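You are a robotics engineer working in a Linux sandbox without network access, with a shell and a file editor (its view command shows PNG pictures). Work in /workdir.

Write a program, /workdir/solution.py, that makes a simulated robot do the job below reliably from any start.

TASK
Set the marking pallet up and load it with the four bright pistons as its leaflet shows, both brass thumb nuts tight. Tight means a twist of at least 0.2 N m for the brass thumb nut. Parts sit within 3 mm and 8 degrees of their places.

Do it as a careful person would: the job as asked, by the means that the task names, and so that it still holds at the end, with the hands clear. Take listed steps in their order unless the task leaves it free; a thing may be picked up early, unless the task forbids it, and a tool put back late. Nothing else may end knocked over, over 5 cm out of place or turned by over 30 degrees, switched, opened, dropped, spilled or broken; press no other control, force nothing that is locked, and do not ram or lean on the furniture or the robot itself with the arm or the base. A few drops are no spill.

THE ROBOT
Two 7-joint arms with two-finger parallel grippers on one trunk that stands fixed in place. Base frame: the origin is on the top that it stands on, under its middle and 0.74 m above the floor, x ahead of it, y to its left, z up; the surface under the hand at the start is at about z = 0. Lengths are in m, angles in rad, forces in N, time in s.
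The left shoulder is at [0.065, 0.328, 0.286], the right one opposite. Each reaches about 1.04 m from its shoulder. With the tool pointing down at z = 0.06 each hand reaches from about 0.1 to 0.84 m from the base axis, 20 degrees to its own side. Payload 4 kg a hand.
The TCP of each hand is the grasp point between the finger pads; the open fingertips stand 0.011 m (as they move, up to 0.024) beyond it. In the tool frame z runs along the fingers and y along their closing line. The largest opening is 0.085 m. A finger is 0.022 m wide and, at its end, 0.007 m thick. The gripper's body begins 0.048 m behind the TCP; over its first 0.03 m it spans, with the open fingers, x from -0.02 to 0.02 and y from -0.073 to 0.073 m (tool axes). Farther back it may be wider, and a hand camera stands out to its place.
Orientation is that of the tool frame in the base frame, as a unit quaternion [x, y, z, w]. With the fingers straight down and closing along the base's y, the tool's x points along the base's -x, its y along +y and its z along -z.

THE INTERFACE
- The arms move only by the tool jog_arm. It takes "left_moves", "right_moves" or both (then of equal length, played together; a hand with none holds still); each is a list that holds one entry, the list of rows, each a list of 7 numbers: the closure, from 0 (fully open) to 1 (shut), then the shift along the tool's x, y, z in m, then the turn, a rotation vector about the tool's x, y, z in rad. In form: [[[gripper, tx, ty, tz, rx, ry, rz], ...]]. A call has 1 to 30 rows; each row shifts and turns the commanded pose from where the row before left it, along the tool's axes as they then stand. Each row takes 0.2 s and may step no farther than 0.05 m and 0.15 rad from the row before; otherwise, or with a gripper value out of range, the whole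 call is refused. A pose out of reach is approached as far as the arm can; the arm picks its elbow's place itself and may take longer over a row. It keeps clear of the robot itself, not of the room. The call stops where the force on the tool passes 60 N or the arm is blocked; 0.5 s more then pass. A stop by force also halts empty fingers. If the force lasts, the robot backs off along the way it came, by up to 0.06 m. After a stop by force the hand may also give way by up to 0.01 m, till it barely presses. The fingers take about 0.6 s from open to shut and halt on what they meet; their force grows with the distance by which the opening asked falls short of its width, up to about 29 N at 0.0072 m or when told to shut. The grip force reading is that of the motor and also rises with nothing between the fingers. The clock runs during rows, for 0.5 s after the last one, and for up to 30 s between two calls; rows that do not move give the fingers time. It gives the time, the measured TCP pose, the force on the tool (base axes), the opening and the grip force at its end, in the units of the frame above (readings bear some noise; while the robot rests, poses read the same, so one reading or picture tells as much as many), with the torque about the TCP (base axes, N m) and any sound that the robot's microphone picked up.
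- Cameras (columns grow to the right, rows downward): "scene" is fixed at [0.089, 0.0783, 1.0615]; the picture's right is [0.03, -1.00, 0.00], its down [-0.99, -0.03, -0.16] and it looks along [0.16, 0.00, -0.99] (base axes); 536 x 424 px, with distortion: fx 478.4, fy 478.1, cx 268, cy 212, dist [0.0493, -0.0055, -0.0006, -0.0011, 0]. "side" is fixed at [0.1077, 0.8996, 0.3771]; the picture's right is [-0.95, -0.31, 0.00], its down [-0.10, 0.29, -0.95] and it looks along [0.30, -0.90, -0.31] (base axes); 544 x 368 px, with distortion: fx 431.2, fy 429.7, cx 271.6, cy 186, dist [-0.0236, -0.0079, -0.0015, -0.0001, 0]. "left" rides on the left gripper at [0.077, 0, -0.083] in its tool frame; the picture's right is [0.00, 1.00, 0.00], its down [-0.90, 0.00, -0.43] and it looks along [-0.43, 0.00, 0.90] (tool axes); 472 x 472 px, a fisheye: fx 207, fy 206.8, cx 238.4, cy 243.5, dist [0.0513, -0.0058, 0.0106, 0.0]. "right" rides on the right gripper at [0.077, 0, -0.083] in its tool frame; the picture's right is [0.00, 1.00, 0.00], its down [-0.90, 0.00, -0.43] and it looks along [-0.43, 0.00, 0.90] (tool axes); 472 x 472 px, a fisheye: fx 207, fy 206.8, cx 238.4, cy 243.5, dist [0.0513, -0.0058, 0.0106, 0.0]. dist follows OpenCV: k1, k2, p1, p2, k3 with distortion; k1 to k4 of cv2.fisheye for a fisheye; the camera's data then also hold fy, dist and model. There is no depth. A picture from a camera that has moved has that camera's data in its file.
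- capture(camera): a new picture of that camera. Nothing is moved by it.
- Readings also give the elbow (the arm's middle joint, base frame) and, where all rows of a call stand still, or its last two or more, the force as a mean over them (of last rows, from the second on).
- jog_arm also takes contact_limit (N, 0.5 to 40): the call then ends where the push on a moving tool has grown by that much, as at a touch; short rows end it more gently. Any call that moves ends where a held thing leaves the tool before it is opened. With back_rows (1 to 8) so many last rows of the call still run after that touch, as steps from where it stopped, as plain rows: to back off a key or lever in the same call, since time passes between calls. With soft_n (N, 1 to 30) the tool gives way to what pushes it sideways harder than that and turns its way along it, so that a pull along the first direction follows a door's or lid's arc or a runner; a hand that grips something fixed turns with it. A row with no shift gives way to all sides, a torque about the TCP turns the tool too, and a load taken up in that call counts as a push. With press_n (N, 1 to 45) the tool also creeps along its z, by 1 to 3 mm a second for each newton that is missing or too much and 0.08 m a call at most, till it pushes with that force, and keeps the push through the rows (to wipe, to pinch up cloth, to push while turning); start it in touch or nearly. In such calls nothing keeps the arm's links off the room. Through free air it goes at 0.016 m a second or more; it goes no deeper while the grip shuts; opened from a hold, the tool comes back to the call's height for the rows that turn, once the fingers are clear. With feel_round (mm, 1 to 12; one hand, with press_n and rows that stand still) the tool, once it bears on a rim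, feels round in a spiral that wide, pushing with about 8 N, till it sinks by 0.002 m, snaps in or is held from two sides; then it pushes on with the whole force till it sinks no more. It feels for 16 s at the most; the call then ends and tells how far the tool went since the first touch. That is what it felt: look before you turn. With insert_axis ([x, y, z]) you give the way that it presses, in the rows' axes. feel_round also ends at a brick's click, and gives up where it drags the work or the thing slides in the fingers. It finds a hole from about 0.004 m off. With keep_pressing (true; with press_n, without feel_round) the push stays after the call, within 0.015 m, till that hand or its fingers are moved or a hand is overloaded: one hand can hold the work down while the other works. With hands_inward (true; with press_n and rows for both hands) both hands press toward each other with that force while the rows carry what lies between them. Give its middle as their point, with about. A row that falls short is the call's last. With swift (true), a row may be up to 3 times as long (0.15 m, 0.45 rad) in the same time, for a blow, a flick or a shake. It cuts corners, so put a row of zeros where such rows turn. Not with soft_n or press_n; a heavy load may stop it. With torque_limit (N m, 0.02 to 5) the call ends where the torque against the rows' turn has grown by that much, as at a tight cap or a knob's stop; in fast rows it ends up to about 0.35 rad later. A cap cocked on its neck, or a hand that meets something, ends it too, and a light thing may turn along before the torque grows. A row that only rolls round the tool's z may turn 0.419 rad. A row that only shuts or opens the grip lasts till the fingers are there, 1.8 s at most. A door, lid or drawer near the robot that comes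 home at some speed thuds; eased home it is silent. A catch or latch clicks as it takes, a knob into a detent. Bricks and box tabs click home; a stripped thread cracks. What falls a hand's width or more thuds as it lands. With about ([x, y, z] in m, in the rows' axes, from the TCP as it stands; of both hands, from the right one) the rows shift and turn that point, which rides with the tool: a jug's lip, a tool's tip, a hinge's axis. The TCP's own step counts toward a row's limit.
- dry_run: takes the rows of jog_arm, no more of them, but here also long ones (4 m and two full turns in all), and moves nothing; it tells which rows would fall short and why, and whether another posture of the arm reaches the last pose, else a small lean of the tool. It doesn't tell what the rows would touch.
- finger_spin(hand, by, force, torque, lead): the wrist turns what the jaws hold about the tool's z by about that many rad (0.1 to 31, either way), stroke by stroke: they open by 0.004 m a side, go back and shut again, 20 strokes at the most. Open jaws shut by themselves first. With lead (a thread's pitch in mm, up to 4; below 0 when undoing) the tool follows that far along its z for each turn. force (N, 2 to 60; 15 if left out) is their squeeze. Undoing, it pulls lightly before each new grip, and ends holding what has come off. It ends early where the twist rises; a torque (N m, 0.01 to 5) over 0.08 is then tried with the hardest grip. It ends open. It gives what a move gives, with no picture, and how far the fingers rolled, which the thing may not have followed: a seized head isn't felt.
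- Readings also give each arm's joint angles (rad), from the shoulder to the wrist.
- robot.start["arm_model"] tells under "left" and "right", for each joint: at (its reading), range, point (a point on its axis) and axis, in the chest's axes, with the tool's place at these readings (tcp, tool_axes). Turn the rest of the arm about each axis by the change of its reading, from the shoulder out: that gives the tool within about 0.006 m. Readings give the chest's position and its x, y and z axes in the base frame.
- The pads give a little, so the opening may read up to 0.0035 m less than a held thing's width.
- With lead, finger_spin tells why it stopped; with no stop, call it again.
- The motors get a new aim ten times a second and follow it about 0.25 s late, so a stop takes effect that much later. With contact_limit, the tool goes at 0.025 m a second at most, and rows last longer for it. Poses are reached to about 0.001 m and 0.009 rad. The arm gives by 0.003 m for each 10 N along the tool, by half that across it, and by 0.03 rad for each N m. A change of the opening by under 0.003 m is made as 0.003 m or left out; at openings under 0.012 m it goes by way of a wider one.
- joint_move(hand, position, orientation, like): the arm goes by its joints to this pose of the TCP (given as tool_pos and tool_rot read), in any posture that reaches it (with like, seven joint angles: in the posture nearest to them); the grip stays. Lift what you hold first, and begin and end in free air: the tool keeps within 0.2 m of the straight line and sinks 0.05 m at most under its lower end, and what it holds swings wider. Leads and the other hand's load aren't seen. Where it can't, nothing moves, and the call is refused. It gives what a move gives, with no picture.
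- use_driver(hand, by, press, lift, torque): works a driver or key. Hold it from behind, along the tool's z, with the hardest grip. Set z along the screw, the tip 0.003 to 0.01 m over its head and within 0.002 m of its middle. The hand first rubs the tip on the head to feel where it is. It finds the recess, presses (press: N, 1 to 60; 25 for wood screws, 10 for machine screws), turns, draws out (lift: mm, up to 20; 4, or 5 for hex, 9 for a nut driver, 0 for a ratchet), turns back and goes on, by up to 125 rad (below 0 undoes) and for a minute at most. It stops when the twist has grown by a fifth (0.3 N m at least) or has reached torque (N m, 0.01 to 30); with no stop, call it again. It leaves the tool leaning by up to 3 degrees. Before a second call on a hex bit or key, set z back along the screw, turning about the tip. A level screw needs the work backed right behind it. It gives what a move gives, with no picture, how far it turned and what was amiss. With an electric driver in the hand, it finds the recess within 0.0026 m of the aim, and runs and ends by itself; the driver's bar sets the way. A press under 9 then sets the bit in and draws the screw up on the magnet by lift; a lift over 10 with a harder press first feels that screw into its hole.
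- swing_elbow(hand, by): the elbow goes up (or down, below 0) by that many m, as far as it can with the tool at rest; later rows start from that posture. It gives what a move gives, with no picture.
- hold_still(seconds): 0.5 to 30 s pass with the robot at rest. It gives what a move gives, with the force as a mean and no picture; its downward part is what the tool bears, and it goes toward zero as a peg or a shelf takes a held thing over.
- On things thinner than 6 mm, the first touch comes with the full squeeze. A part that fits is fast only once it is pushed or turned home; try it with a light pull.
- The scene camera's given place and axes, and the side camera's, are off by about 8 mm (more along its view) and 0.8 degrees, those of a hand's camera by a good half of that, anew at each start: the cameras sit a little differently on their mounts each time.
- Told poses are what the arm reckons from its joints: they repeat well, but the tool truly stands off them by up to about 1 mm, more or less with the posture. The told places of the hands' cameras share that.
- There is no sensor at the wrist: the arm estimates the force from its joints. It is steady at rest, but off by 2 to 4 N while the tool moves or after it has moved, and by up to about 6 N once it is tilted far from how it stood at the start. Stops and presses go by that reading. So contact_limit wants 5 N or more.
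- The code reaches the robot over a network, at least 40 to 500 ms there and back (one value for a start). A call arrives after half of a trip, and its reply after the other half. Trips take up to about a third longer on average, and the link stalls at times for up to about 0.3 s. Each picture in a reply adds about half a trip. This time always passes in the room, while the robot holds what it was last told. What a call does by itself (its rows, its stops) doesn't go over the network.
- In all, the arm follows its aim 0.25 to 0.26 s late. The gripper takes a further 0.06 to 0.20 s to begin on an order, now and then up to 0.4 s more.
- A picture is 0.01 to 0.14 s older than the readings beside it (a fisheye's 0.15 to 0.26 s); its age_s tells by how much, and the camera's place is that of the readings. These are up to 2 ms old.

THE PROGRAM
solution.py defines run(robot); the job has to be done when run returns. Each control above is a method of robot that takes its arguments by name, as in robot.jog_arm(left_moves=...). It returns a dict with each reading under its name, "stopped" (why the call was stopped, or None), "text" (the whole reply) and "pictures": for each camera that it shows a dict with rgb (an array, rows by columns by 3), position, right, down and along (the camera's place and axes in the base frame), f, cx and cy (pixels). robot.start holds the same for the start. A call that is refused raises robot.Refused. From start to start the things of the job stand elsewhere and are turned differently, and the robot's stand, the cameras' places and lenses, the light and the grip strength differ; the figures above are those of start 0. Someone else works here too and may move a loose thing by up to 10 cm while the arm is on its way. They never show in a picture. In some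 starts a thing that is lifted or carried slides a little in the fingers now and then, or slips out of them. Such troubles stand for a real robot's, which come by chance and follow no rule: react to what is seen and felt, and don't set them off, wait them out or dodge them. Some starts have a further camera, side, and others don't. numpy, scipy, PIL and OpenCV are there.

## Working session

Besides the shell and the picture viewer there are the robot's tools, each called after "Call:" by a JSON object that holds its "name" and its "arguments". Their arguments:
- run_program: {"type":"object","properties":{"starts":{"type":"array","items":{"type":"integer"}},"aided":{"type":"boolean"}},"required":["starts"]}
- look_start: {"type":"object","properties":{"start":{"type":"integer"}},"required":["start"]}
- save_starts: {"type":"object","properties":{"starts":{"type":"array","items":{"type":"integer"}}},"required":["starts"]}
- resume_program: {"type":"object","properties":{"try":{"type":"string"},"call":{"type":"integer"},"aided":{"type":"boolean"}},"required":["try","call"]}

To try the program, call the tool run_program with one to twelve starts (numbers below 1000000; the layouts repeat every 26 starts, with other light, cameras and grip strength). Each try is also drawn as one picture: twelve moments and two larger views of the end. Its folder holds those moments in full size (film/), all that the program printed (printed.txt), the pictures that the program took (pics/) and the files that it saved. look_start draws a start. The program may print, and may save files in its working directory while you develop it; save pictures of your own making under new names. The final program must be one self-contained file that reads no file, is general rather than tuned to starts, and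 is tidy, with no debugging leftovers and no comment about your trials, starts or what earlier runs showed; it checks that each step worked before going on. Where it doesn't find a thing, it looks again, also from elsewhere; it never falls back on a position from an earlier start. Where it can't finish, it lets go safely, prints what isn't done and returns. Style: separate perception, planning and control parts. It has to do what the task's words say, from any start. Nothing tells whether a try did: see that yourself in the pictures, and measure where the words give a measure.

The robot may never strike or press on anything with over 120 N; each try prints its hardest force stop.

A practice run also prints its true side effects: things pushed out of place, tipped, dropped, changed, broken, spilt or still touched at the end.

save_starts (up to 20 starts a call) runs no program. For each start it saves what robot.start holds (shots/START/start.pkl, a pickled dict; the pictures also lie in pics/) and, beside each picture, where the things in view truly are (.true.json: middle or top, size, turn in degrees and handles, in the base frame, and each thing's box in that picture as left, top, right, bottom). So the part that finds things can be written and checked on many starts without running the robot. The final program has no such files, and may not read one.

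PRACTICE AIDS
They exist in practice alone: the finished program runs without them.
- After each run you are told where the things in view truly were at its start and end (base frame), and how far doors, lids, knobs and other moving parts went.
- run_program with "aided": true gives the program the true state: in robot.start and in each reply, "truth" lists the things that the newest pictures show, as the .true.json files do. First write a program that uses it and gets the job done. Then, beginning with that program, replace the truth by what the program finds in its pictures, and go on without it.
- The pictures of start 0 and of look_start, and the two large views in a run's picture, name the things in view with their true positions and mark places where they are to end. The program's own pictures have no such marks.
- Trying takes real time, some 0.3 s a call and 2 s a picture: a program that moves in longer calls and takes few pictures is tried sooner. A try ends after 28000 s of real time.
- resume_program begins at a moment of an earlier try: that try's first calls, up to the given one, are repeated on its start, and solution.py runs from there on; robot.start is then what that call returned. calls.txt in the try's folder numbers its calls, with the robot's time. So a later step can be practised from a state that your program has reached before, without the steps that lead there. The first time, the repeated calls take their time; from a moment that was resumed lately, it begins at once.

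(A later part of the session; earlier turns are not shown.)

```bash
cd /workdir; grep -v "^  #\|held sup\|pallet sup\|== STATE\|focus" runs/020_start10/printed.txt | cut -c1-190 | head -150
```

```text
     + blue spigot (141.3 421.9 10.1) yaw 64.9 tilt 0.9 sc 0.84 gr 2.11 L
     + red spigot (325.8 658.0 20.0) yaw -0.0 tilt 0.0 sc 0.82 gr 2.29 S
     + mask plate (434.4 76.1 0.0) yaw 76.8 tilt 0.0 sc 0.94 gr 2.29 S
     + thumb nut (486.1 612.3 20.0) yaw -0.0 tilt 0.0 sc 0.88 gr 2.23 S
     + wide piston (150.1 182.1 -0.0) yaw -4.0 tilt 0.0 sc 0.92 gr 2.10 S
     + narrow piston (217.6 297.3 -0.0) yaw 79.8 tilt 0.0 sc 0.91 gr 1.84 S
     + narrow piston (272.3 134.7 -0.0) yaw 54.0 tilt 0.0 sc 0.93 gr 2.04 S
     + wide piston (538.2 147.1 3.3) yaw -175.9 tilt 52.1 sc 0.57 gr 2.18 L
     + key (460.8 542.3 20.0) yaw 86.4 tilt 0.0 sc 0.75 gr 1.99 S
     + spacer sleeve (438.6 621.4 20.0) yaw -0.0 tilt 0.0 sc 0.80 gr 2.15 S
     + blue spigot (123.9 667.2 10.0) yaw -59.4 tilt 0.9 sc 0.82 gr 2.10 L
     + thumb nut (482.0 705.1 33.2) yaw 67.1 tilt 89.7 sc 0.62 gr 2.13 L
     + index pin (546.3 640.9 16.0) yaw -0.0 tilt 0.0 sc 0.80 gr 2.11 S
     + index pin (589.2 605.9 16.0) yaw -0.0 tilt 0.0 sc 0.74 gr 2.12 S
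     + spacer sleeve (435.6 661.1 30.4) yaw 160.3 tilt 91.8 sc 0.79 gr 2.06 L
     + spacer sleeve (-48.1 521.0 12.8) yaw -113.2 tilt 94.5 sc 0.51 gr 2.18 L
== mount (0.9 3.8 -10.7) yaw -0.2 tilt 0.4 pallet (379.4 354.8 18.0) yaw -92.8 tilt 0.0
     + red spigot (345.9 731.1 10.8) yaw -92.3 tilt 12.0 sc 0.84 gr 1.58 L
     + index pin (614.7 713.3 16.0) yaw -0.1 tilt 0.0 sc 0.82 gr 1.57 S
     + index pin (502.2 719.2 16.0) yaw -0.1 tilt 0.0 sc 0.82 gr 1.43 S
     + thumb nut (486.4 669.1 20.0) yaw -0.6 tilt 0.0 sc 0.90 gr 1.30 S
     + wide piston (355.8 833.9 6.0) yaw 0.3 tilt 84.2 sc 0.60 gr 1.72 L
     - thumb nut (482.0 705.1 33.2) yaw 67.1 tilt 89.7 sc 0.62 gr 2.13 L
     + narrow piston (38.7 817.0 -11.3) yaw 32.4 tilt 78.3 sc 0.57 gr 1.51 L
     - spacer sleeve (-48.1 521.0 12.8) yaw -113.2 tilt 94.5 sc 0.51 gr 2.18 L
     + wide piston (520.5 534.9 43.5) yaw 130.0 tilt 116.4 sc 0.58 gr 1.47 L
     + wide piston (603.4 336.7 6.5) yaw -86.9 tilt 64.2 sc 0.70 gr 2.05 L
     - wide piston (538.2 147.1 3.3) yaw -175.9 tilt 52.1 sc 0.57 gr 2.18 L
     + wide piston (207.3 28.6 -0.0) yaw -6.4 tilt 0.0 sc 0.98 gr 1.16 S
     + wide piston (433.9 -263.7 55.1) yaw -106.7 tilt 111.1 sc 0.57 gr 2.00 L
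== SURVEY
     blue spigot (141.4 422.0 10.1) yaw 65.1 tilt 0.7 sc 0.83 gr 1.35 L
     blue spigot (123.5 666.3 9.9) yaw -60.5 tilt 0.1 sc 0.93 gr 1.28 L
     index pin (545.8 640.2 16.0) yaw -0.3 tilt 0.0 sc 0.98 gr 1.37 S
     index pin (588.6 605.1 16.0) yaw 0.2 tilt 0.0 sc 0.95 gr 1.42 S
     index pin (614.7 713.3 16.0) yaw -0.1 tilt 0.0 sc 0.82 gr 1.57 S
     index pin (502.2 719.2 16.0) yaw -0.1 tilt 0.0 sc 0.82 gr 1.43 S
     key (460.7 542.5 20.0) yaw 88.8 tilt 0.0 sc 0.94 gr 1.24 S
     mask plate (434.4 75.7 0.0) yaw 76.8 tilt 0.0 sc 0.97 gr 1.74 S
     narrow piston (217.6 297.4 -0.0) yaw 148.0 tilt 0.0 sc 0.95 gr 1.11 S
     narrow piston (272.4 135.3 -0.0) yaw 78.2 tilt 0.0 sc 1.11 gr 1.28 S
     narrow piston (38.7 817.0 -11.3) yaw 32.4 tilt 78.3 sc 0.57 gr 1.51 L
     red spigot (325.8 659.7 20.0) yaw -0.2 tilt 0.0 sc 0.96 gr 1.48 S
     red spigot (345.9 731.1 10.8) yaw -92.3 tilt 12.0 sc 0.84 gr 1.58 L
     spacer sleeve (438.4 621.6 20.0) yaw -1.2 tilt 0.0 sc 1.01 gr 1.20 S
     spacer sleeve (438.4 669.6 20.0) yaw -0.1 tilt 0.0 sc 0.98 gr 1.24 S
     thumb nut (486.1 613.2 20.0) yaw -0.2 tilt 0.0 sc 0.95 gr 1.26 S
     thumb nut (486.4 669.1 20.0) yaw -0.6 tilt 0.0 sc 0.90 gr 1.30 S
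     wide piston (149.9 182.1 -0.0) yaw -2.0 tilt 0.0 sc 0.98 gr 1.35 S
     wide piston (355.8 833.9 6.0) yaw 0.3 tilt 84.2 sc 0.60 gr 1.72 L
     wide piston (520.5 534.9 43.5) yaw 130.0 tilt 116.4 sc 0.58 gr 1.47 L
     wide piston (603.4 336.7 6.5) yaw -86.9 tilt 64.2 sc 0.70 gr 2.05 L
     wide piston (207.3 28.6 -0.0) yaw -6.4 tilt 0.0 sc 0.98 gr 1.16 S
     wide piston (433.9 -263.7 55.1) yaw -106.7 tilt 111.1 sc 0.57 gr 2.00 L
== PICK blue spigot (123.5 666.3 9.9) yaw -60.5 tilt 0.1 sc 0.93 gr 1.28 L left cost 0.7 pitch 0 goal 0.2s
== PUT (341.5 396.7 18.0) yaw -92.8 tilt 0.0 cost 0.5
     seated blue spigot (341.8 397.3 18.1) yaw -93.1 tilt 0.2 sc 0.70 gr 0.94 S vs release d [-0.4  0.4  0.1] r [-0.1  0.1 -0.3] vs goal d [-0.4  0.4  0.1] r [-0.1  0.1 -0.3]
== PICK blue spigot (141.4 422.0 10.1) yaw 65.1 tilt 0.7 sc 0.83 gr 1.35 L left cost 3.2 pitch 30 goal 1.2s
== PUT (417.4 313.3 18.0) yaw 87.2 tilt 0.0 cost 0.3
     seated blue spigot (417.1 313.0 18.1) yaw 87.8 tilt 0.1 sc 0.82 gr 0.87 S vs release d [-0.   0.3  0.1] r [-0.1 -0.   0.7] vs goal d [-0.   0.3  0.1] r [-0.1 -0.   0.7]
== PICK red spigot (325.8 659.7 20.0) yaw -0.2 tilt 0.0 sc 0.96 gr 1.48 S left cost 0.3 pitch 0 goal 0.2s
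== PUT (421.4 393.0 18.0) yaw 87.1 tilt 0.0 cost 0.3
     seated red spigot (420.8 392.5 18.2) yaw 87.4 tilt 0.2 sc 0.77 gr 0.98 S vs release d [-0.3  0.4  0.2] r [-0.1  0.2  0.4] vs goal d [-0.3  0.4  0.2] r [-0.1  0.2  0.2]
== PICK red spigot (345.5 730.7 10.8) yaw -92.7 tilt 11.9 sc 0.90 gr 0.82 L left cost 0.7 pitch 0 goal 0.1s
     - wide piston (338.8 839.0 26.0) yaw -0.1 tilt 86.0 sc 0.51 gr 1.28 L
== PUT (337.3 316.7 18.0) yaw -92.8 tilt 0.0 cost 0.6
     seated red spigot (337.9 316.7 18.1) yaw -92.3 tilt 0.1 sc 0.78 gr 0.98 S vs release d [-0.1  0.3  0.1] r [-0.  -0.1 -0. ] vs goal d [-0.1  0.3  0.1] r [-0.  -0.1  0.6]
== PICK index pin (502.4 719.5 16.0) yaw 0.3 tilt 0.0 sc 1.06 gr 1.13 S left cost 0.9 pitch 0 goal 2.4s
== PUT (463.4 390.5 24.0) yaw -77.8 tilt 0.0 cost 0.8
     tab hole off by [ 0.4  0.4 -0.5]
     seated index pin (463.4 390.6 24.1) yaw -77.9 tilt 0.1 sc 0.89 gr 0.90 S vs release d [0.3 0.3 0.1] r [0.1 0.1 0. ] vs goal d [-0.2 -0.4  0.1] r [-0.1 -0.1  0. ]
== PICK index pin (615.1 713.6 16.0) yaw 0.1 tilt 0.0 sc 1.06 gr 0.80 S left cost 0.9 pitch 8 goal 2.3s
== PUT (459.0 310.9 24.0) yaw 132.1 tilt 0.0 cost 0.8
     tab hole off by [-0.1  1.  -0.2]
     seated index pin (458.7 310.8 24.1) yaw 132.3 tilt 0.1 sc 0.88 gr 0.89 S vs release d [0.1 0.4 0.1] r [-0.   0.1 -0. ] vs goal d [-0.2  0.3  0.1] r [-0.1  0.1  0. ]
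== PICK index pin (589.1 605.7 16.0) yaw 1.1 tilt 0.0 sc 0.91 gr 0.52 S left cost 1.8 pitch 8 goal 4.2s
== PUT (299.1 399.0 24.0) yaw -107.8 tilt 0.0 cost 1.1
     tab hole off by [ 0.5 -0.1  0.1]
     seated index pin (298.7 399.3 23.9) yaw -108.0 tilt 0.1 sc 0.83 gr 0.89 S vs release d [-0.2 -0.7 -0.1] r [ 0.1 -0.1 -0. ] vs goal d [-0.4 -0.7 -0.1] r [ 0.  -0.1 -0. ]
== PICK index pin (546.4 640.8 16.0) yaw 0.2 tilt 0.0 sc 0.98 gr 0.57 S left cost 1.2 pitch 8 goal 1.5s
     - wide piston (520.5 534.9 43.5) yaw 130.0 tilt 116.4 sc 0.58 gr 1.47 L
== PUT (295.4 318.9 24.0) yaw 162.1 tilt 0.0 cost 1.1
     tab hole off by [ 0.3 -0.3  0.1]
     seated index pin (295.7 319.1 23.7) yaw 162.0 tilt 0.0 sc 0.75 gr 0.91 S vs release d [-0.4 -0.2 -0.3] r [-0.  0. -0.] vs goal d [-0.1  0.4 -0.3] r [ 0. -0.  0.]
== PICK wide piston (207.3 28.6 -0.0) yaw -6.4 tilt 0.0 sc 0.98 gr 1.16 S left cost 0.4 pitch 0 goal 0.5s
== PUT (417.2 312.9 24.0) yaw 87.1 tilt 0.0 cost 0.4
     seated wide piston (417.7 313.0 24.4) yaw 87.1 tilt 0.3 sc 0.53 gr 1.01 S vs release d [ 0.1 -0.7  0.4] r [ 0.3  0.1 -0. ] vs goal d [ 0.1 -0.7  0.4] r [ 0.3  0.1 -0. ]
== PICK wide piston (149.9 182.1 -0.0) yaw -2.0 tilt 0.0 sc 0.98 gr 1.35 S left cost 1.4 pitch 15 goal 1.7s
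== PUT (341.2 396.9 24.0) yaw 87.2 tilt 0.0 cost 0.3
     seated wide piston (340.6 397.7 23.4) yaw 87.2 tilt 0.4 sc 0.75 gr 0.95 S vs release d [ 0.8  0.7 -0.6] r [ 0.3 -0.2  0. ] vs goal d [-0.8 -0.7 -0.6] r [-0.3  0.2  0. ]
== PICK narrow piston (272.7 135.6 -0.0) yaw 80.2 tilt 0.0 sc 1.13 gr 0.77 S left cost 0.4 pitch 8 goal 0.5s
     - narrow piston (272.6 135.5 -0.0) yaw 79.7 tilt 0.0 sc 1.04 gr 0.90 S
the narrow piston is not where it was seen
     + narrow piston (223.0 209.4 0.0) yaw -83.7 tilt 0.0 sc 0.93 gr 1.24 S
== PICK narrow piston (217.6 297.4 -0.0) yaw 148.0 tilt 0.0 sc 0.95 gr 1.11 S left cost 2.3 pitch 22 goal 4.6s
the narrow piston is not where it was seen
== INSPECT
     seated red spigot (421.5 392.9 17.8) yaw 86.4 tilt 0.3 sc 0.84 gr 1.24 S vs release d [-0.1  0.1  0.1] r [-0.3 -0.  -1.3] vs goal d [-0.  -0.2 -0.2] r [-0.3 -0.  -0.7]
     seated red spigot (421.4 393.0 17.7) yaw 86.2 tilt 0.2 sc 0.80 gr 1.25 S vs release d [ 0.   0.3 -0. ] r [-0.2 -0.1 -1.5] vs goal d [ 0.1 -0.1 -0.3] r [-0.2 -0.1 -0.9]
     seated red spigot (338.1 317.0 18.4) yaw -92.8 tilt 0.2 sc 0.85 gr 1.24 S vs release d [0.1 0.3 0.1] r [ 0.  -0.1 -0.6] vs goal d [-0.   0.6  0.4] r [-0.  -0.2  0. ]
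     seated red spigot (338.0 317.3 18.4) yaw -92.3 tilt 0.1 sc 0.81 gr 1.24 S vs release d [-0.2  0.2  0.1] r [-0.1 -0.1 -0.1] vs goal d [-0.3  0.6  0.4] r [-0.1 -0.1  0.5]
     seated index pin (463.3 390.2 23.9) yaw -77.9 tilt 0.2 sc 0.95 gr 1.26 S vs release d [ 0.4 -0.4 -0.1] r [0.1 0.1 0. ] vs goal d [-0.7 -0.  -0.1] r [-0.1 -0.2  0. ]
     seated index pin (463.4 390.1 23.9) yaw -77.9 tilt 0.2 sc 0.92 gr 1.26 S vs release d [ 0.4 -0.4 -0.2] r [ 0.1 -0.1 -0. ] vs goal d [-0.7 -0.1 -0.1] r [-0.2 -0.1  0. ]
     seated index pin (459.1 310.9 24.1) yaw 132.3 tilt 0.1 sc 0.84 gr 1.26 S vs release d [ 0.  -0.2  0. ] r [-0.1 -0.   0. ] vs goal d [-0.1  0.2  0.1] r [-0.1 -0.   0. ]
     seated index pin (459.1 311.5 24.1) yaw 132.3 tilt 0.1 sc 0.86 gr 1.26 S vs release d [ 0.4 -0.6  0. ] r [-0.1 -0.   0. ] vs goal d [0.5 0.2 0.1] r [-0.1 -0.   0. ]
     seated index pin (300.0 398.8 23.6) yaw -108.0 tilt 0.1 sc 0.76 gr 1.27 S vs release d [ 0.1  1.3 -0.2] r [-0.  0. -0.] vs goal d [ 0.1  0.6 -0.4] r [ 0.  -0.1  0. ]
     seated index pin (299.9 398.8 23.7) yaw -108.0 tilt 0.1 sc 0.86 gr 1.27 S vs release d [ 0.1  1.2 -0.2] r [-0. -0. -0.] vs goal d [ 0.1  0.5 -0.3] r [-0.  -0.1 -0. ]
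     seated index pin (296.2 318.6 23.5) yaw 162.0 tilt 0.1 sc 0.79 gr 1.27 S vs release d [-0.4  0.4 -0.2] r [-0.1 -0.   0. ] vs goal d [ 0.4  0.7 -0.5] r [0.  0.1 0. ]
     seated index pin (295.8 318.9 23.5) yaw 162.0 tilt 0.1 sc 0.87 gr 1.26 S vs release d [ 0.   0.2 -0.1] r [-0.1 -0.   0. ] vs goal d [ 0.1  0.3 -0.5] r [ 0.   0.1 -0. ]
     seated wide piston (417.6 312.5 23.9) yaw 87.3 tilt 0.6 sc 0.55 gr 1.21 S vs release d [-0.5  0.4 -0.5] r [0.1 0.3 0.2] vs goal d [-0.5 -0.3 -0.1] r [0.4 0.5 0.1]
     seated wide piston (417.5 312.7 23.6) yaw 87.2 tilt 0.5 sc 0.68 gr 1.21 S vs release d [-0.3  0.5 -0.8] r [0.1 0.1 0.1] vs goal d [-0.3 -0.1 -0.4] r [0.4 0.3 0. ]
     seated wide piston (341.6 397.2 23.2) yaw 87.4 tilt 0.5 sc 0.63 gr 1.22 S vs release d [-0.5 -0.9 -0.2] r [0.1 0.3 0.2] vs goal d [-0.3  0.2 -0.8] r [-0.5 -0.1  0.3]
     seated wide piston (341.7 397.3 23.8) yaw 87.3 tilt 0.8 sc 0.49 gr 1.22 S vs release d [-0.3 -1.   0.4] r [ 0.4 -0.1  0.1] vs goal d [-0.5  0.3 -0.2] r [-0.8  0.3  0.2]
     - wide piston (603.4 336.7 6.5) yaw -86.9 tilt 64.2 sc 0.65 gr 2.05 L
== PICK narrow piston (217.8 297.5 -0.0) yaw 82.6 tilt 0.0 sc 1.10 gr 0.92 S left cost 1.2 pitch 22 goal 1.6s
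== PUT (337.5 317.0 31.0) yaw 87.2 tilt 0.0 cost 0.1
     seated narrow piston (337.2 317.1 31.1) yaw 87.2 tilt 0.1 sc 0.84 gr 0.91 S vs release d [0.2 0.2 0.1] r [ 0. -0.  0.] vs goal d [-0.2 -0.2  0.1] r [-0.  0.  0.]
== PICK narrow piston (223.2 209.4 0.0) yaw -99.9 tilt 0.0 sc 0.98 gr 0.69 S left cost 0.8 pitch 15 goal 0.9s
== PUT (421.2 392.8 31.0) yaw -92.8 tilt 0.0 cost 0.3
     seated narrow piston (420.5 393.2 30.9) yaw -92.8 tilt 0.3 sc 0.78 gr 0.94 S vs release d [-0.3 -0.6 -0.1] r [-0.3  0.2  0. ] vs goal d [ 0.3  0.6 -0.1] r [ 0.3 -0.2  0. ]
== PICK key (460.7 541.8 20.0) yaw 91.7 tilt 0.0 sc 0.74 gr 0.83 S left cost 1.0 pitch 0 goal 0.4s
== PUT (291.1 273.3 18.0) yaw 87.2 tilt 0.0 cost 1.0
     seated key (291.9 272.7 18.1) yaw 88.6 tilt 0.1 sc 0.82 gr 0.99 S vs release d [-0.3 -0.7  0.1] r [-0.1 -0.   1.4] vs goal d [0.3 0.7 0.1] r [0.1 0.  1.4]
== PICK spacer sleeve (438.6 669.4 20.0) yaw 0.4 tilt 0.0 sc 0.99 gr 0.62 S left cost 0.3 pitch 0 goal 0.4s
== PUT (383.8 442.7 18.0) yaw -17.8 tilt 0.0 cost 0.2
     seated spacer sleeve (382.9 442.8 17.9) yaw -17.9 tilt 0.4 sc 0.90 gr 1.03 S vs release d [-0.9 -0.1 -0.1] r [-0.4  0.1 -0. ] vs goal d [-0.1 -0.9 -0.1] r [-0.2 -0.4 -0. ]
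== PICK spacer sleeve (439.1 621.1 20.0) yaw -2.0 tilt 0.0 sc 0.90 gr 0.56 S left cost 0.3 pitch 0 goal 0.0s
== PUT (375.0 266.9 18.0) yaw -62.8 tilt 0.0 cost 0.3
     seated spacer sleeve (375.7 266.9 18.3) yaw -62.7 tilt 0.1 sc 0.92 gr 1.04 S vs release d [0.3 0.4 0.3] r [0. 0. 0.] vs goal d [0.1 0.5 0.3] r [-0.   0.1  0. ]
== INSPECT
     seated index pin (463.2 390.2 23.9) yaw -77.9 tilt 0.2 sc 0.93 gr 1.26 S vs release d [ 0.3 -0.6 -0.2] r [0. 0. 0.] vs goal d [-0.6  0.1 -0.1] r [-0.1 -0.1  0. ]
     seated index pin (463.2 390.2 23.8) yaw -77.9 tilt 0.2 sc 0.85 gr 1.26 S vs release d [ 0.3 -0.5 -0.2] r [ 0.1  0.  -0. ] vs goal d [-0.6  0.1 -0.2] r [-0.1 -0.1 -0. ]
     seated index pin (459.3 310.9 24.1) yaw 132.3 tilt 0.1 sc 0.91 gr 1.26 S vs release d [-0.  -0.3  0. ] r [-0.1 -0.1  0. ] vs goal d [0.  0.1 0.1] r [-0.1 -0.   0. ]
     seated index pin (459.0 311.4 24.1) yaw 132.3 tilt 0.1 sc 0.85 gr 1.26 S vs release d [ 0.5 -0.4 -0. ] r [-0.1 -0.   0. ] vs goal d [0.4 0.4 0.1] r [-0.1 -0.  -0. ]
     seated index pin (300.2 398.9 23.6) yaw -108.0 tilt 0.1 sc 0.80 gr 1.27 S vs release d [ 0.   1.4 -0.2] r [-0.  0. -0.] vs goal d [ 0.   0.7 -0.4] r [-0.  -0.1 -0. ]
     seated index pin (299.8 399.0 23.7) yaw -108.0 tilt 0.2 sc 0.86 gr 1.27 S vs release d [ 0.   1.  -0.1] r [-0.  -0.1 -0. ] vs goal d [-0.1  0.3 -0.3] r [-0.  -0.2  0. ]
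     seated index pin (296.0 318.6 23.6) yaw 162.0 tilt 0.1 sc 0.77 gr 1.27 S vs release d [-0.2  0.5 -0.1] r [-0.  0.  0.] vs goal d [ 0.4  0.5 -0.4] r [0.1 0.  0. ]
     seated index pin (296.0 318.6 23.6) yaw 162.0 tilt 0.1 sc 0.74 gr 1.26 S vs release d [-0.2  0.5 -0. ] r [-0.1 -0.   0. ] vs goal d [ 0.4  0.4 -0.4] r [0.  0.1 0. ]
     seated wide piston (417.6 312.7 24.3) yaw 87.3 tilt 0.6 sc 0.59 gr 1.21 S vs release d [-0.4  0.5 -0.1] r [0.  0.4 0.2] vs goal d [-0.3 -0.2  0.3] r [0.3 0.5 0.2]
     seated wide piston (417.6 313.0 23.2) yaw 87.1 tilt 0.3 sc 0.72 gr 1.21 S vs release d [-0.   0.5 -1.3] r [ 0.  -0.2 -0.1] vs goal d [ 0.1 -0.2 -0.8] r [ 0.3 -0.  -0.1]
     seated wide piston (341.7 397.2 23.0) yaw 87.5 tilt 0.5 sc 0.65 gr 1.22 S vs release d [-0.5 -0.9 -0.4] r [0.1 0.4 0.3] vs goal d [-0.3  0.2 -1. ] r [-0.5 -0.1  0.3]
     seated wide piston (341.5 397.4 23.7) yaw 87.3 tilt 0.6 sc 0.54 gr 1.22 S vs release d [-0.2 -0.7  0.3] r [0.2 0.1 0.1] vs goal d [-0.6  0.  -0.3] r [-0.5  0.1  0.1]
     seated narrow piston (337.6 317.2 30.9) yaw 87.1 tilt 0.2 sc 0.59 gr 1.18 S vs release d [-0.  -0.3 -0.3] r [ 0.1 -0.1 -0. ] vs goal d [-0.2  0.1 -0.1] r [-0.2  0.1 -0. ]
     seated narrow piston (337.2 317.4 31.1) yaw 87.2 tilt 0.3 sc 0.63 gr 1.18 S vs release d [ 0.2  0.2 -0.1] r [ 0.2 -0.1  0. ] vs goal d [-0.5 -0.4  0.1] r [-0.3  0.1  0. ]
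     seated narrow piston (421.2 392.8 31.1) yaw -92.9 tilt 0.3 sc 0.72 gr 1.18 S vs release d [0.4 0.5 0.2] r [ 0.1  0.1 -0.1] vs goal d [-0.1  0.2  0.1] r [ 0.2 -0.2 -0. ]
     seated narrow piston (421.0 393.0 31.1) yaw -93.0 tilt 0.3 sc 0.76 gr 1.18 S vs release d [0.3 0.2 0.2] r [ 0.3  0.1 -0.2] vs goal d [0.  0.4 0.1] r [-0.  -0.3 -0.1]
     seated key (291.8 272.7 18.1) yaw 86.8 tilt 0.2 sc 0.75 gr 1.35 S vs release d [-0.1  0.2  0. ] r [-0.  -0.  -1.8] vs goal d [0.5 0.5 0.1] r [ 0.2  0.1 -0.4]
     seated key (291.3 272.7 18.2) yaw 87.0 tilt 0.2 sc 0.78 gr 1.34 S vs release d [-0.1  0.7  0.1] r [-0.1 -0.  -1.6] vs goal d [ 0.5 -0.   0.2] r [ 0.2  0.1 -0.2]
     seated spacer sleeve (383.1 443.1 17.8) yaw -18.0 tilt 0.4 sc 0.93 gr 1.29 S vs release d [ 0.2  0.1 -0.1] r [ 0.1  0.2 -0.1] vs goal d [-0.2 -0.7 -0.2] r [-0.4 -0.3  0. ]
     seated spacer sleeve (383.0 443.3 17.8) yaw -17.9 tilt 0.4 sc 0.91 gr 1.29 S vs release d [ 0.   0.4 -0.1] r [ 0.1 -0.  -0. ] vs goal d [-0.5 -0.8 -0.2] r [-0.2 -0.3  0. ]
```

View /workdir/runs/020_start10/film.png

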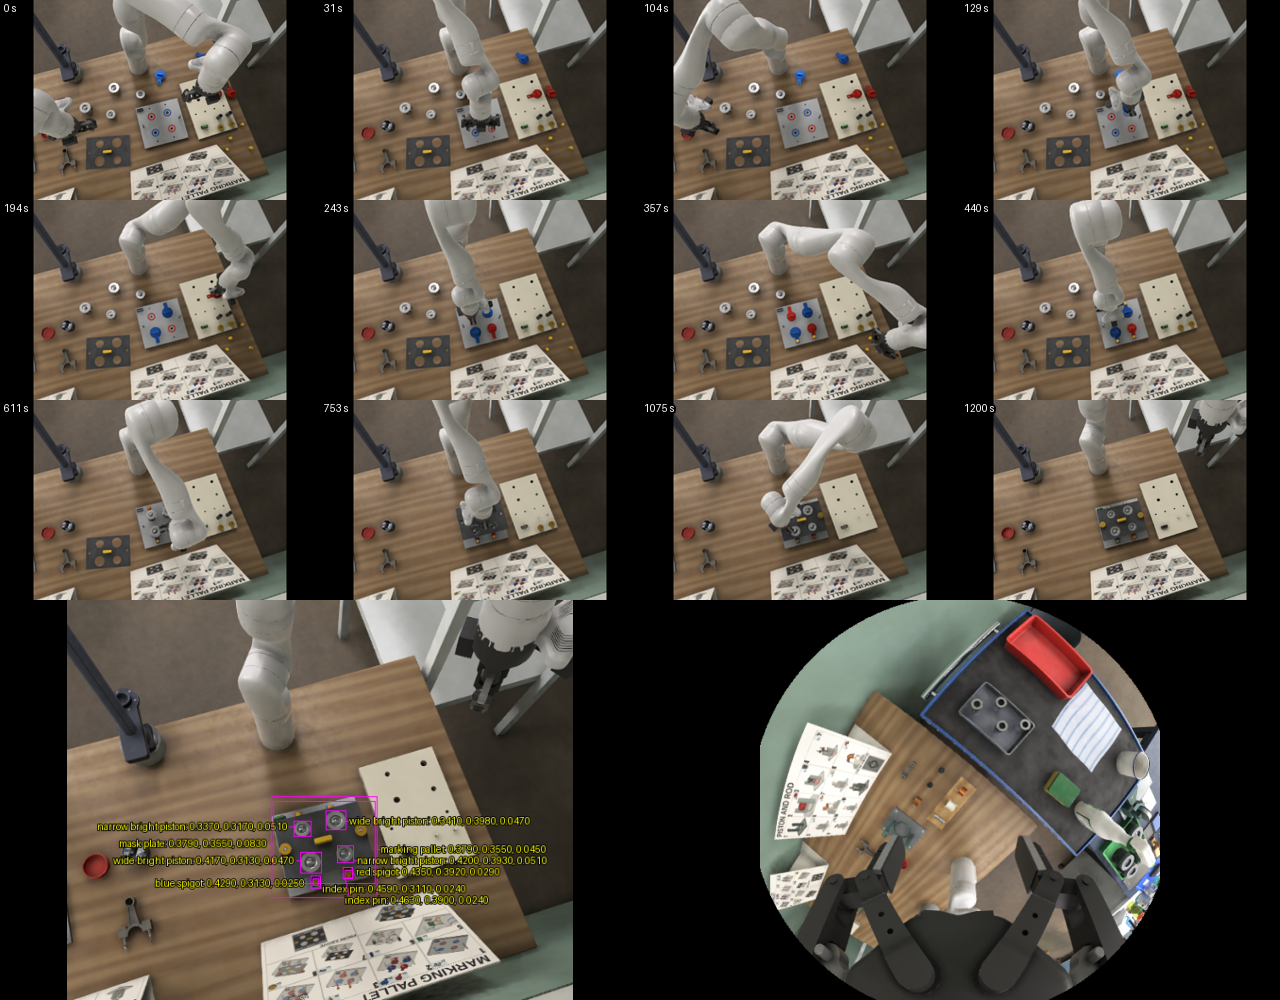

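```bash
cd /workdir; awk '/== SURVEY/{f=1} f' runs/020_start4/printed.txt | grep -v "^  #\|held sup\|pallet sup\|== STATE\|focus" | cut -c1-170 | head -75; echo; awk '/== PICK index pin/{n++} n>=4' runs/020_start4/printed.txt | cut -c1-200 | head -150
```

```text
== SURVEY
     blue spigot (256.4 560.4 20.0) yaw -1.6 tilt 0.0 sc 1.01 gr 1.32 S
     blue spigot (326.5 462.8 20.0) yaw -0.4 tilt 0.0 sc 0.84 gr 1.34 S
     index pin (517.3 452.6 33.0) yaw -36.0 tilt 42.4 sc 0.65 gr 1.63 L
     index pin (177.6 520.2 16.0) yaw -0.8 tilt 0.0 sc 1.04 gr 1.41 S
     index pin (350.3 623.1 20.0) yaw 0.1 tilt 0.0 sc 1.03 gr 1.49 S
     index pin (528.7 469.7 16.0) yaw -0.3 tilt 0.0 sc 0.74 gr 1.30 S
     index pin (291.9 643.1 16.0) yaw -0.1 tilt 0.0 sc 0.86 gr 1.68 S
     key (461.6 443.8 20.0) yaw 89.5 tilt 0.0 sc 0.83 gr 1.46 S
     mask plate (429.0 -19.4 -0.0) yaw 104.4 tilt 0.0 sc 0.94 gr 1.69 S
     narrow piston (97.4 187.6 21.3) yaw 125.0 tilt 82.1 sc 0.69 gr 1.42 L
     narrow piston (304.0 670.0 22.3) yaw 76.4 tilt 89.1 sc 0.57 gr 1.70 L
     narrow piston (133.3 212.7 0.0) yaw -31.9 tilt 0.0 sc 0.96 gr 1.94 S
     narrow piston (585.1 450.0 7.3) yaw -91.6 tilt 61.9 sc 0.64 gr 1.46 L
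     narrow piston (159.4 27.5 0.0) yaw -90.8 tilt 0.0 sc 0.92 gr 1.18 S
     narrow piston (276.3 -218.0 -0.5) yaw 167.7 tilt 89.7 sc 0.56 gr 1.45 L
     red spigot (143.4 436.0 10.7) yaw -164.6 tilt 12.2 sc 0.89 gr 1.44 L
     red spigot (184.5 324.7 10.8) yaw -96.7 tilt 12.1 sc 0.80 gr 1.30 L
     spacer sleeve (439.6 522.6 20.0) yaw -0.2 tilt 0.0 sc 1.08 gr 1.16 S
     spacer sleeve (28.1 661.6 -9.1) yaw -158.1 tilt 69.3 sc 0.52 gr 1.43 L
     spacer sleeve (439.7 570.3 20.0) yaw -0.0 tilt 0.0 sc 1.05 gr 1.22 S
     thumb nut (488.1 570.4 20.0) yaw 0.3 tilt 0.0 sc 0.92 gr 1.28 S
     thumb nut (487.2 514.5 20.0) yaw -1.0 tilt 0.0 sc 0.97 gr 1.23 S
     wide piston (248.4 103.3 -0.0) yaw -58.0 tilt 0.0 sc 0.97 gr 1.22 S
     wide piston (111.4 -72.7 -0.0) yaw 4.0 tilt 0.0 sc 0.87 gr 1.20 S
     wide piston (326.3 -358.8 0.0) yaw -74.8 tilt 0.0 sc 0.70 gr 2.03 S
== PICK blue spigot (256.4 560.4 20.0) yaw -1.6 tilt 0.0 sc 1.01 gr 1.32 S left cost 0.7 pitch 0 goal 0.2s
     - narrow piston (304.0 670.0 22.3) yaw 76.4 tilt 89.1 sc 0.57 gr 1.70 L
== PUT (399.2 227.2 18.0) yaw 87.8 tilt 0.0 cost 0.4
     seated blue spigot (399.0 226.9 18.2) yaw 87.1 tilt 0.1 sc 0.82 gr 0.92 S vs release d [-0.2  0.1  0.2] r [-0.1  0.  -0.5] vs goal d [-0.2  0.1  0.2] r [-0.1  0.  -0
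== PICK blue spigot (326.0 463.3 20.0) yaw 0.0 tilt 0.0 sc 0.88 gr 0.73 S left cost 0.7 pitch 0 goal 0.0s
== PUT (322.0 310.1 18.0) yaw -92.2 tilt 0.0 cost 0.6
     seated blue spigot (322.2 309.9 18.0) yaw -91.9 tilt 0.1 sc 0.83 gr 0.91 S vs release d [0.2 0.  0. ] r [0.  0.1 0.3] vs goal d [0.2 0.  0. ] r [0.  0.1 0.3]
== PICK red spigot (143.5 435.7 10.5) yaw -164.3 tilt 12.3 sc 0.99 gr 1.09 L left cost 2.4 pitch 15 goal 2.8s
== PUT (402.1 307.1 18.0) yaw 87.8 tilt 0.0 cost 0.4
     seated red spigot (401.6 306.9 18.0) yaw 87.3 tilt 0.1 sc 0.76 gr 0.98 S vs release d [-0.1  0.4 -0. ] r [ 0.   0.1 -0.3] vs goal d [-0.1  0.4 -0. ] r [ 0.   0.1 -0.
== PICK red spigot (184.3 324.6 10.8) yaw -97.1 tilt 12.3 sc 0.90 gr 1.03 L left cost 7.3 pitch 50 goal 2.3s
== PUT (319.1 230.1 18.0) yaw -92.1 tilt 0.0 cost 0.5
     seated red spigot (318.5 230.3 17.7) yaw -95.4 tilt 0.4 sc 0.68 gr 0.73 S vs release d [-0.2 -0.7 -0.3] r [ 0.4  0.1 -1. ] vs goal d [-0.2 -0.7 -0.3] r [ 0.4  0.1 -3
== PICK index pin (291.6 642.1 16.0) yaw 0.2 tilt 0.0 sc 1.09 gr 0.74 S left cost 0.7 pitch 0 goal 1.4s
== PUT (444.1 305.4 24.0) yaw -62.3 tilt 0.0 cost 0.8
     tab hole off by [ 0.2 -0.4 -0.4]
     seated index pin (444.4 304.8 23.8) yaw -62.2 tilt 0.2 sc 0.87 gr 0.87 S vs release d [ 1.   0.1 -0.2] r [-0.1 -0.2 -0. ] vs goal d [-0.8 -0.6 -0.2] r [-0.   0.2 -0.
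== PICK index pin (177.8 520.0 16.0) yaw -1.4 tilt 0.0 sc 1.07 gr 0.72 S left cost 1.4 pitch 8 goal 5.1s
== PUT (440.7 225.7 24.0) yaw -77.2 tilt 0.0 cost 1.0
     tab hole off by [ 0.2 -0.8 -0.3]
     seated index pin (441.3 225.7 23.9) yaw -77.0 tilt 0.1 sc 0.73 gr 0.85 S vs release d [ 0.2  0.2 -0.1] r [ 0.  0. -0.] vs goal d [-0.1 -0.3 -0.1] r [-0. -0.  0.]
== PICK index pin (349.7 622.9 20.0) yaw 2.7 tilt 0.0 sc 1.02 gr 0.64 S left cost 1.3 pitch 8 goal 3.4s
== PUT (277.1 231.8 24.0) yaw 42.9 tilt 0.0 cost 1.3
     tab hole off by [-0.2  2.3 -0. ]
     seated index pin (277.6 232.0 23.7) yaw 42.9 tilt 0.2 sc 0.78 gr 0.88 S vs release d [ 0.6 -0.1 -0.3] r [ 0.1 -0.1 -0. ] vs goal d [-0.3  0.5 -0.3] r [ 0.   0.2 -0. 
== PICK index pin (528.7 469.7 16.0) yaw -0.3 tilt 0.0 sc 0.74 gr 1.30 S left cost 3.1 pitch 15 goal 2.9s
the index pin is not where it was seen
     - index pin (517.3 452.6 33.0) yaw -36.0 tilt 42.4 sc 0.65 gr 1.63 L
== PICK index pin (525.9 466.2 11.8) yaw 131.0 tilt 47.0 sc 0.63 gr 0.98 L left cost 3.9 pitch 22 goal 4.3s
the index pin is not where it was seen
== PICK index pin (524.4 468.3 8.0) yaw 88.3 tilt 70.5 sc 0.86 gr 0.97 L left cost 7.2 pitch 50 STAGE 23.1s
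the index pin is not where it was seen
== PICK index pin (544.8 467.3 7.5) yaw -91.4 tilt 92.3 sc 0.84 gr 0.95 L left cost 19.1 pitch 90 STAGE 26.5s
== PUT (283.0 16.1 7.5) yaw 118.6 tilt 92.3 cost 0.9
     seated index pin (282.5 15.2 5.8) yaw 118.8 tilt 91.9 sc 0.76 gr 0.89 S vs release d [ 0.  -0.3  0.4] r [-0.1  0.2 -0. ] vs goal 
== PICK index pin (282.4 15.2 5.8) yaw 118.8 tilt 91.9 sc 0.79 gr 0.87 S left cost 6.0 pitch 40 goal 0.4s
the index pin is not where it was seen
== PICK index pin (297.7 23.8 7.1) yaw -59.9 tilt 89.5 sc 0.81 gr 0.65 L left cost 5.3 pitch 30 goal 1.0s
found no way for the arm
== PICK index pin (297.7 23.8 7.1) yaw -59.9 tilt 89.5 sc 0.81 gr 0.65 L left cost 6.6 pitch 40 goal 2.0s
the fingers met something on their way to the index pin
== PICK index pin (297.8 23.9 7.7) yaw -59.8 tilt 90.7 sc 1.02 gr 0.93 L left cost 8.1 pitch 30 goal 3.1s
found no way for the arm
== PICK index pin (297.8 23.9 7.7) yaw -59.8 tilt 90.7 sc 1.02 gr 0.93 L left cost 9.7 pitch 40 goal 4.6s
the fingers met something on their way to the index pin
== PICK index pin (297.7 23.8 7.3) yaw -59.8 tilt 91.5 sc 1.05 gr 0.93 L left cost 11.3 pitch 30 goal 5.1s
found no way for the arm
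Not done: 1 x index pin, 2 x wide piston, 2 x narrow piston, 1 x key, 2 x spacer sleeve, 1 x mask plate, 2 x thumb nut
real 529 s cpu 137 s calls 312

== PICK index pin (528.7 469.7 16.0) yaw -0.3 tilt 0.0 sc 0.74 gr 1.30 S left cost 3.1 pitch 15 goal 2.9s
  #199 l joint  [545.3 479.8 111.8] e F[ 0.4 -0.4 -1.9] op 22.3 t 467 
  #200 l jog_a  [545.4 479.6 112. ] e[-0.2  0.1 -0.1] F[ 0.4 -0.4 -2. ] op 22.3 t 468 
  #201 capture
     focus index pin (525.9 466.2 11.8) yaw 131.0 tilt 47.0 sc 0.63 gr 0.98 L d [-2.7 -3.5 -4.2] r [ 30.9  49.5 122.3]
the index pin is not where it was seen
== STATE 201 index pin
  #202 l joint  [596.6 431.5 187.3] e F[ 0.8  1.3 -1.4] op 22.3 t 478 
  #203 l jog_a  [596.6 431.6 187. ] e[-0.1  0.1  0. ] F[ 0.2  1.4 -2. ] op 85.3 t 480 
  #204 capture
     - index pin (517.3 452.6 33.0) yaw -36.0 tilt 42.4 sc 0.65 gr 1.63 L
  #205 l joint  [396.5 530.1 187.2] e F[ 0.7  2.2 -1.1] op 85.3 t 483 
  #206 l jog_a  [396.9 529.9 187. ] e[-0.1 -0.1  0. ] F[ 0.8  2.2 -1.3] op 85.3 t 484 
  #207 capture
  #208 l joint  [419.8 234.7 187.2] e F[-0.9  3.8 -1.2] op 85.3 t 497 
  #209 l jog_a  [420.  234.7 187.3] e[-0.1  0.3  0.3] F[-0.9  3.7 -1.3] op 85.3 t 498 
  #210 capture
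  #211 l joint  [323.7 487.1 187.6] e F[ 0.4  3.1 -1.4] op 85.3 t 505 
  #212 l joint  [138.4 556.7 186.6] e F[0.4 2.9 0.2] op 85.3 t 511 
  #213 l jog_a  [138.5 556.7 186.6] e[-0.1 -0.  -0.5] F[0.4 3.  0.1] op 85.3 t 512 
  #214 capture
  #215 l joint  [458.8 486.2 222.6] e F[-0.8  0.9 -1.3] op 85.3 t 518 
  #216 l joint  [563.1  37.9 187.4] e F[ 0.   0.7 -1.4] op 85.3 t 523 
  #217 l jog_a  [563.1  38.2 187.1] e[-0.2 -0.3  0.1] F[ 0.3  0.8 -1.3] op 85.3 t 524 
  #218 capture
  #219 l joint  [572.8 256.1 326.1] e F[ 2.4  0.1 -1.7] op 85.3 t 527 
  #220 l joint  [595.8 459.4 188. ] e F[-0.3  1.6 -0.2] op 85.3 t 530 
  #221 l jog_a  [595.9 459.7 186.7] e[ 0.3 -0.4 -0.3] F[-0.2  1.5 -0.5] op 85.3 t 532 
  #222 capture
  #223 l joint  [212.6 209.9 160.9] e F[ 0.   1.4 -2.9] op 85.3 t 542 
  #224 l jog_a  [212.6 209.9 160.8] e[-0.2 -0.1  0.1] F[ 0.   1.4 -2.9] op 85.3 t 543 
  #225 capture
  #226 l joint  [329.7 -15.4 186.7] e F[-0.2  3.2 -0.9] op 85.3 t 551 
  #227 l jog_a  [329.7 -15.4 186.8] e[-0.2  0.2 -0.2] F[-0.2  3.2 -1. ] op 85.3 t 552 
  #228 capture
  #229 l joint  [344.9 365.  162.1] e F[-0.4  1.2 -2. ] op 85.3 t 559 
  #230 l joint  [103.4 453.4 123.6] e F[ 0.8  1.4 -1.4] op 85.3 t 565 
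  #231 l jog_a  [103.4 453.2 123.6] e[ 0.1 -0.1  0.2] F[ 0.7  1.3 -1.3] op 85.3 t 566 
  #232 capture
  #233 l joint  [347.9 278.9 147.4] e F[-0.5  3.  -3.5] op 85.3 t 575 
  #234 l joint  [ 122.7 -120.2  160.5] e F[ 0.2  1.3 -1.7] op 85.3 t 583 
  #235 l jog_a  [ 122.8 -120.3  160.6] e[ 0.  -0.3 -0.1] F[ 0.3  1.3 -1.7] op 85.3 t 584 
  #236 capture
  #237 l joint  [156.5   8.6 160.6] e F[-0.1  1.1 -1.1] op 85.3 t 588 
  #238 l jog_a  [156.4   8.4 160.4] e[ 0.1 -0.2 -0.3] F[-0.1  1.  -1.2] op 85.3 t 589 
  #239 capture
== PICK index pin (525.9 466.2 11.8) yaw 131.0 tilt 47.0 sc 0.63 gr 0.98 L left cost 3.9 pitch 22 goal 4.3s
  #240 l joint  [398.6  77.6 217.1] e F[ 1.6  2.1 -2.7] op 85.3 t 601 
  #241 l joint  [543.7 325.4 283.7] e F[ 0.6  2.5 -0.9] op 85.3 t 608 
  #242 l joint  [552.7 506.2  96.7] e F[ 0.5  2.7 -0.3] op 85.3 t 613 
  #243 l jog_a  [552.8 505.9  96.8] e[-0.5 -0.2 -0.2] F[ 0.5  2.7 -0.3] op 23.5 t 615 
  #244 capture
     focus index pin (524.4 468.3 8.0) yaw 88.3 tilt 70.5 sc 0.86 gr 0.97 L d [ 2.2 -3.  -2.6] r [ 20.5 -32.6 -25.3]
the index pin is not where it was seen
== STATE 244 index pin
== PICK index pin (524.4 468.3 8.0) yaw 88.3 tilt 70.5 sc 0.86 gr 0.97 L left cost 7.2 pitch 50 STAGE 23.1s
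  #245 l joint  [546.3 471.4 274. ] e F[ 1.1  2.6 -0.6] op 23.5 t 642 
  #246 l joint  [559.  467.4  99. ] e F[-0.2  2.3  0. ] op 23.5 t 644 
  #247 l jog_a  [559.1 467.3  98.8] e[0.3 0.5 0.3] F[ 0.2  2.3 -0.6] op 40.3 t 645 
  #248 capture
     focus index pin (544.8 467.3 7.5) yaw -91.4 tilt 92.3 sc 0.84 gr 0.95 L d [-0.2 -7.3 19. ] r [  -0.  -176.6  -26.8]
the index pin is not where it was seen
== STATE 248 index pin
== PICK index pin (544.8 467.3 7.5) yaw -91.4 tilt 92.3 sc 0.84 gr 0.95 L left cost 19.1 pitch 90 STAGE 26.5s
  #249 l joint  [524.1 467.3  99.8] e F[ 0.4  2.4 -1.7] op 40.3 t 677 
  #250 l jog_a  [524.3 467.4  99.7] e[-0.1 -0.2 -0. ] F[ 0.3  2.4 -1.7] op 23.5 t 678 
  #251 capture
     focus index pin (544.8 467.3 7.5) yaw -91.7 tilt 91.4 sc 0.84 gr 0.96 L d [-0.  0.  0.] r [-0.8 -0.2 -0. ]
  #252 l jog_a  [525.1 467.8  99.7] e[-0.6  0.1 -0.3] F[ 0.5  2.1 -1.1] op 23.5 t 681 
  #253 l jog_a {'contact_limit': 9} [527.4 467.5  29.5] e[-0.1 -0.2 -0.6] F[-1.1  2.5 -2.4] op 23.2 t 685 
  #254 capture
     focus index pin (544.9 467.6 7.6) yaw -91.1 tilt 91.5 sc 0.72 gr 0.67 L d [-0.3  0.1 -0.1] r [ 0.1  0.6 -0. ]
  #255 l jog_a  [527.5 467.6  29.7] e[ 0.  -0.1 -0.4] F[-1.1  2.5 -2.5] op 13.6 t 688 
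  #256 l jog_a  [527.1 467.1 149.5] e[-0.4 -0.6 -0.2] F[-1.1  1.9 -1.4] op 13.6 t 691 
== PUT (283.0 16.1 7.5) yaw 118.6 tilt 92.3 cost 0.9
  #257 l joint  [477.1 196.3 150.2] e F[0.4 2.4 0.2] op 13.6 t 694 
  #258 l joint  [297.7  24.7 149.3] e F[-0.6  1.7 -1.4] op 13.6 t 697 
  #259 l jog_a  [298.1  24.9 149.1] e[-0.5  0.3 -0. ] F[-0.6  1.7 -1.5] op 13.6 t 699 
  #260 capture
     held sup 0.65 n 46 shift [0.1 0.  1.6] rot [0.  0.7 0.7]
     pallet sup 0.88 n 198 d [ 0.  -0.  -0.1] r [ 0.  0. -0.]
  #261 l jog_a  [299.   24.8 149.2] e[ 0.3 -0.1  0.1] F[-0.1  1.2 -0.9] op 13.6 t 700 
  #262 l jog_a {'contact_limit': 12} [297.3  25.1  38.6] e[-1.4  0.2  1. ] F[-1.2  1.3 -1.2] op 13.6 t 706 
  #263 capture
     held sup 0.58 n 48 shift [-0.   0.5 -0.1] rot [-0.   0.4 -0. ]
     pallet sup 0.83 n 86 d [ 0.5 -0.3  0.2] r [-0.  -0.   0.1]
  #264 l jog_a {'contact_limit': 8.0} [297.6  24.3  29.2] e[-1.1 -0.6  4.7] F[-0.6  0.9  1.5] op 13.6 t 709 stopped in row 5: TOUCH
  #265 l jog_a  [297.6  24.3  29.2] e[-1.1 -0.6  0. ] F[-0.7  0.7  0.9] op 22.9 t 710 
  #266 l jog_a  [297.4  24.8  79.3] e[-1.3 -0.1  0.1] F[-0.9  2.5 -1.8] op 22.9 t 712 
  #267 capture
     seated index pin (282.5 15.2 5.8) yaw 118.8 tilt 91.9 sc 0.76 gr 0.89 S vs release d [ 0.  -0.3  0.4] r [-0.1  0.2 -0. ] vs goal 
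     focus index pin (282.4 15.2 5.8) yaw 118.8 tilt 91.9 sc 0.79 gr 0.87 S d [-0.  -0.  -0.2] r [0. 0. 0.]
  #268 l jog_a  [297.5  25.3 149.4] e[-1.2  0.4  0.3] F[ 0.4  1.1 -1.6] op 22.9 t 715 
== STATE 268 index pin
== PICK index pin (282.4 15.2 5.8) yaw 118.8 tilt 91.9 sc 0.79 gr 0.87 S left cost 6.0 pitch 40 goal 0.4s
  #269 l joint  [351.8  54.2  69.3] e F[ 1.3 -0.3 -5.1] op 22.9 t 728 
  #270 l jog_a  [351.8  54.1  69.2] e[ 0.3 -0.   0.2] F[ 1.3 -0.3 -5.1] op 22.9 t 730 
  #271 capture
     focus index pin (283.5 15.1 5.8) yaw 118.8 tilt 91.9 sc 0.78 gr 0.97 S d [-0.6  0.   1. ] r [ 0.  0. -0.]
  #272 l jog_a  [352.9  54.1  69.2] e[ 0.2 -0.   0.2] F[ 1.6  0.  -4.9] op 22.9 t 732 
  #273 l jog_a {'contact_limit': 9} [304.   27.1  25. ] e[-0.7  0.  -0.8] F[ 2.8  2.6 -3.6] op 22.9 t 736 
  #274 capture
     focus index pin (297.7 23.8 7.1) yaw -59.9 tilt 89.5 sc 0.81 gr 0.65 L d [ 0.6  1.9 16.6] r [   1.  -179.3    2.2]
  #275 l jog_a  [351.8  54.5  69.1] e[-0.9  0.4  0.1] F[ 1.   0.  -2.4] op 22.9 t 739 
the index pin is not where it was seen
== STATE 275 index pin
== PICK index pin (297.7 23.8 7.1) yaw -59.9 tilt 89.5 sc 0.81 gr 0.65 L left cost 5.3 pitch 30 goal 1.0s
  #276 l joint  [260.7  75.6 157.1] e F[ 1.4  1.5 -4.5] op 22.9 t 745 
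  #277 l joint  [245.3  70.1  96.3] e F[-0.2  2.6 -1.7] op 22.9 t 754 
  #278 REFUSED joint_move it found no way there; nothing moved
  #279 l jog_a {'contact_limit': 12} [245.2  70.  126.8] e[-0.2  0.3  0.1] F[-1.   2.3 -3.8] op 22.9 t 756 
  #280 REFUSED joint_move it found no way there; nothing moved
  #281 l jog_a {'contact_limit': 12} [245.8  69.8 157.1] e[0.4 0.1 0.4] F[-1.5  2.3 -2.7] op 22.9 t 759 
  #282 REFUSED joint_move it found no way there; nothing moved
  #283 l jog_a {'contact_limit': 12} [245.2  70.5 187.1] e[-0.2  0.8  0.4] F[-3.1  1.5 -2.9] op 22.9 t 762 
found no way for the arm
== STATE 283 index pin
== PICK index pin (297.7 23.8 7.1) yaw -59.9 tilt 89.5 sc 0.81 gr 0.65 L left cost 6.6 pitch 40 goal 2.0s
  #284 l joint  [232.4 -13.9  72.4] e F[-1.4  1.8 -1. ] op 22.9 t 770 
  #285 l jog_a  [232.4 -13.9  72.5] e[-0.3 -0.1  0.2] F[-1.4  1.8 -1. ] op 22.9 t 771 
  #286 capture
     focus index pin (297.8 23.9 7.7) yaw -59.8 tilt 90.7 sc 1.02 gr 0.93 L d [-0.   0.6 -0.2] r [ 1.2  0.1 -0. ]
  #287 l jog_a  [231.5 -14.2  71.7] e[-0.2  0.3  0.4] F[-1.   2.4 -1.3] op 22.9 t 773 
  #288 l jog_a {'contact_limit': 9} [249.2  -5.   56.8] e[-29.3 -17.7  29.9] F[0.4 2.5 2.5] op 22.9 t 776 stopped in row 8: TOUCH
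  #289 l jog_a  [231.6 -14.8  71.7] e[-0.1 -0.3  0.4] F[1.5 1.9 0. ] op 22.9 t 777 
the fingers met something on their way to the index pin
== STATE 289 index pin
== PICK index pin (297.8 23.9 7.7) yaw -59.8 tilt 90.7 sc 1.02 gr 0.93 L left cost 8.1 pitch 30 goal 3.1s
  #290 l joint  [228.3 -13.3  91.7] e F[-0.8  1.   0.1] op 22.9 t 785 
  #291 REFUSED joint_move it found no way there; nothing moved
  #292 l jog_a {'contact_limit': 12} [228.3 -13.1 121.7] e[-0.   0.4  0.2] F[-0.1  1.1 -0.3] op 22.9 t 788 
  #293 REFUSED joint_move it found no way there; nothing moved
  #294 l jog_a {'contact_limit': 12} [228.2 -12.8 150.8] e[-0.1  0.7 -0.7] F[-0.3  1.3 -1.2] op 22.9 t 791 
  #295 REFUSED joint_move it found no way there; nothing moved
  #296 l jog_a {'contact_limit': 12} [228.1 -12.7 180.8] e[-0.2  0.8 -0.7] F[ 0.1  2.6 -0.4] op 22.9 t 794 
found no way for the arm
== STATE 296 index pin
== PICK index pin (297.8 23.9 7.7) yaw -59.8 tilt 90.7 sc 1.02 gr 0.93 L left cost 9.7 pitch 40 goal 4.6s
  #297 l joint  [231.6 -14.5  71.1] e F[-1.5  0.9  0.6] op 22.9 t 803 
  #298 l jog_a  [231.5 -14.5  71.1] e[-0.2  0.  -0.2] F[-1.5  1.   0.6] op 39.7 t 805 
  #299 capture
     focus index pin (297.7 23.8 7.3) yaw -59.8 tilt 91.5 sc 1.05 gr 0.93 L d [-0.  -0.4  0.2] r [ 0.9  0.  -0. ]
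  #300 l jog_a  [230.6 -15.2  69.8] e[-0.2 -0.1  0.1] F[-1.2  1.2  0.4] op 39.7 t 807 
  #301 l jog_a {'contact_limit': 9} [243.3  -7.8  60.1] e[-34.9 -20.3  33.9] F[-1.8  1.4  2.7] op 39.7 t 809 stopped in row 6: TOUCH
  #302 l jog_a  [230.7 -14.4  69.2] e[-0.1  0.7 -0.5] F[-0.1  2.   0.2] op 39.7 t 810 
the fingers met something on their way to the index pin
== STATE 302 index pin
== PICK index pin (297.7 23.8 7.3) yaw -59.8 tilt 91.5 sc 1.05 gr 0.93 L left cost 11.3 pitch 30 goal 5.1s
  #303 l joint  [227.8 -13.8  89.7] e F[-1.8  2.8 -0.3] op 39.7 t 821 
  #304 REFUSED joint_move it found no way there; nothing moved
```

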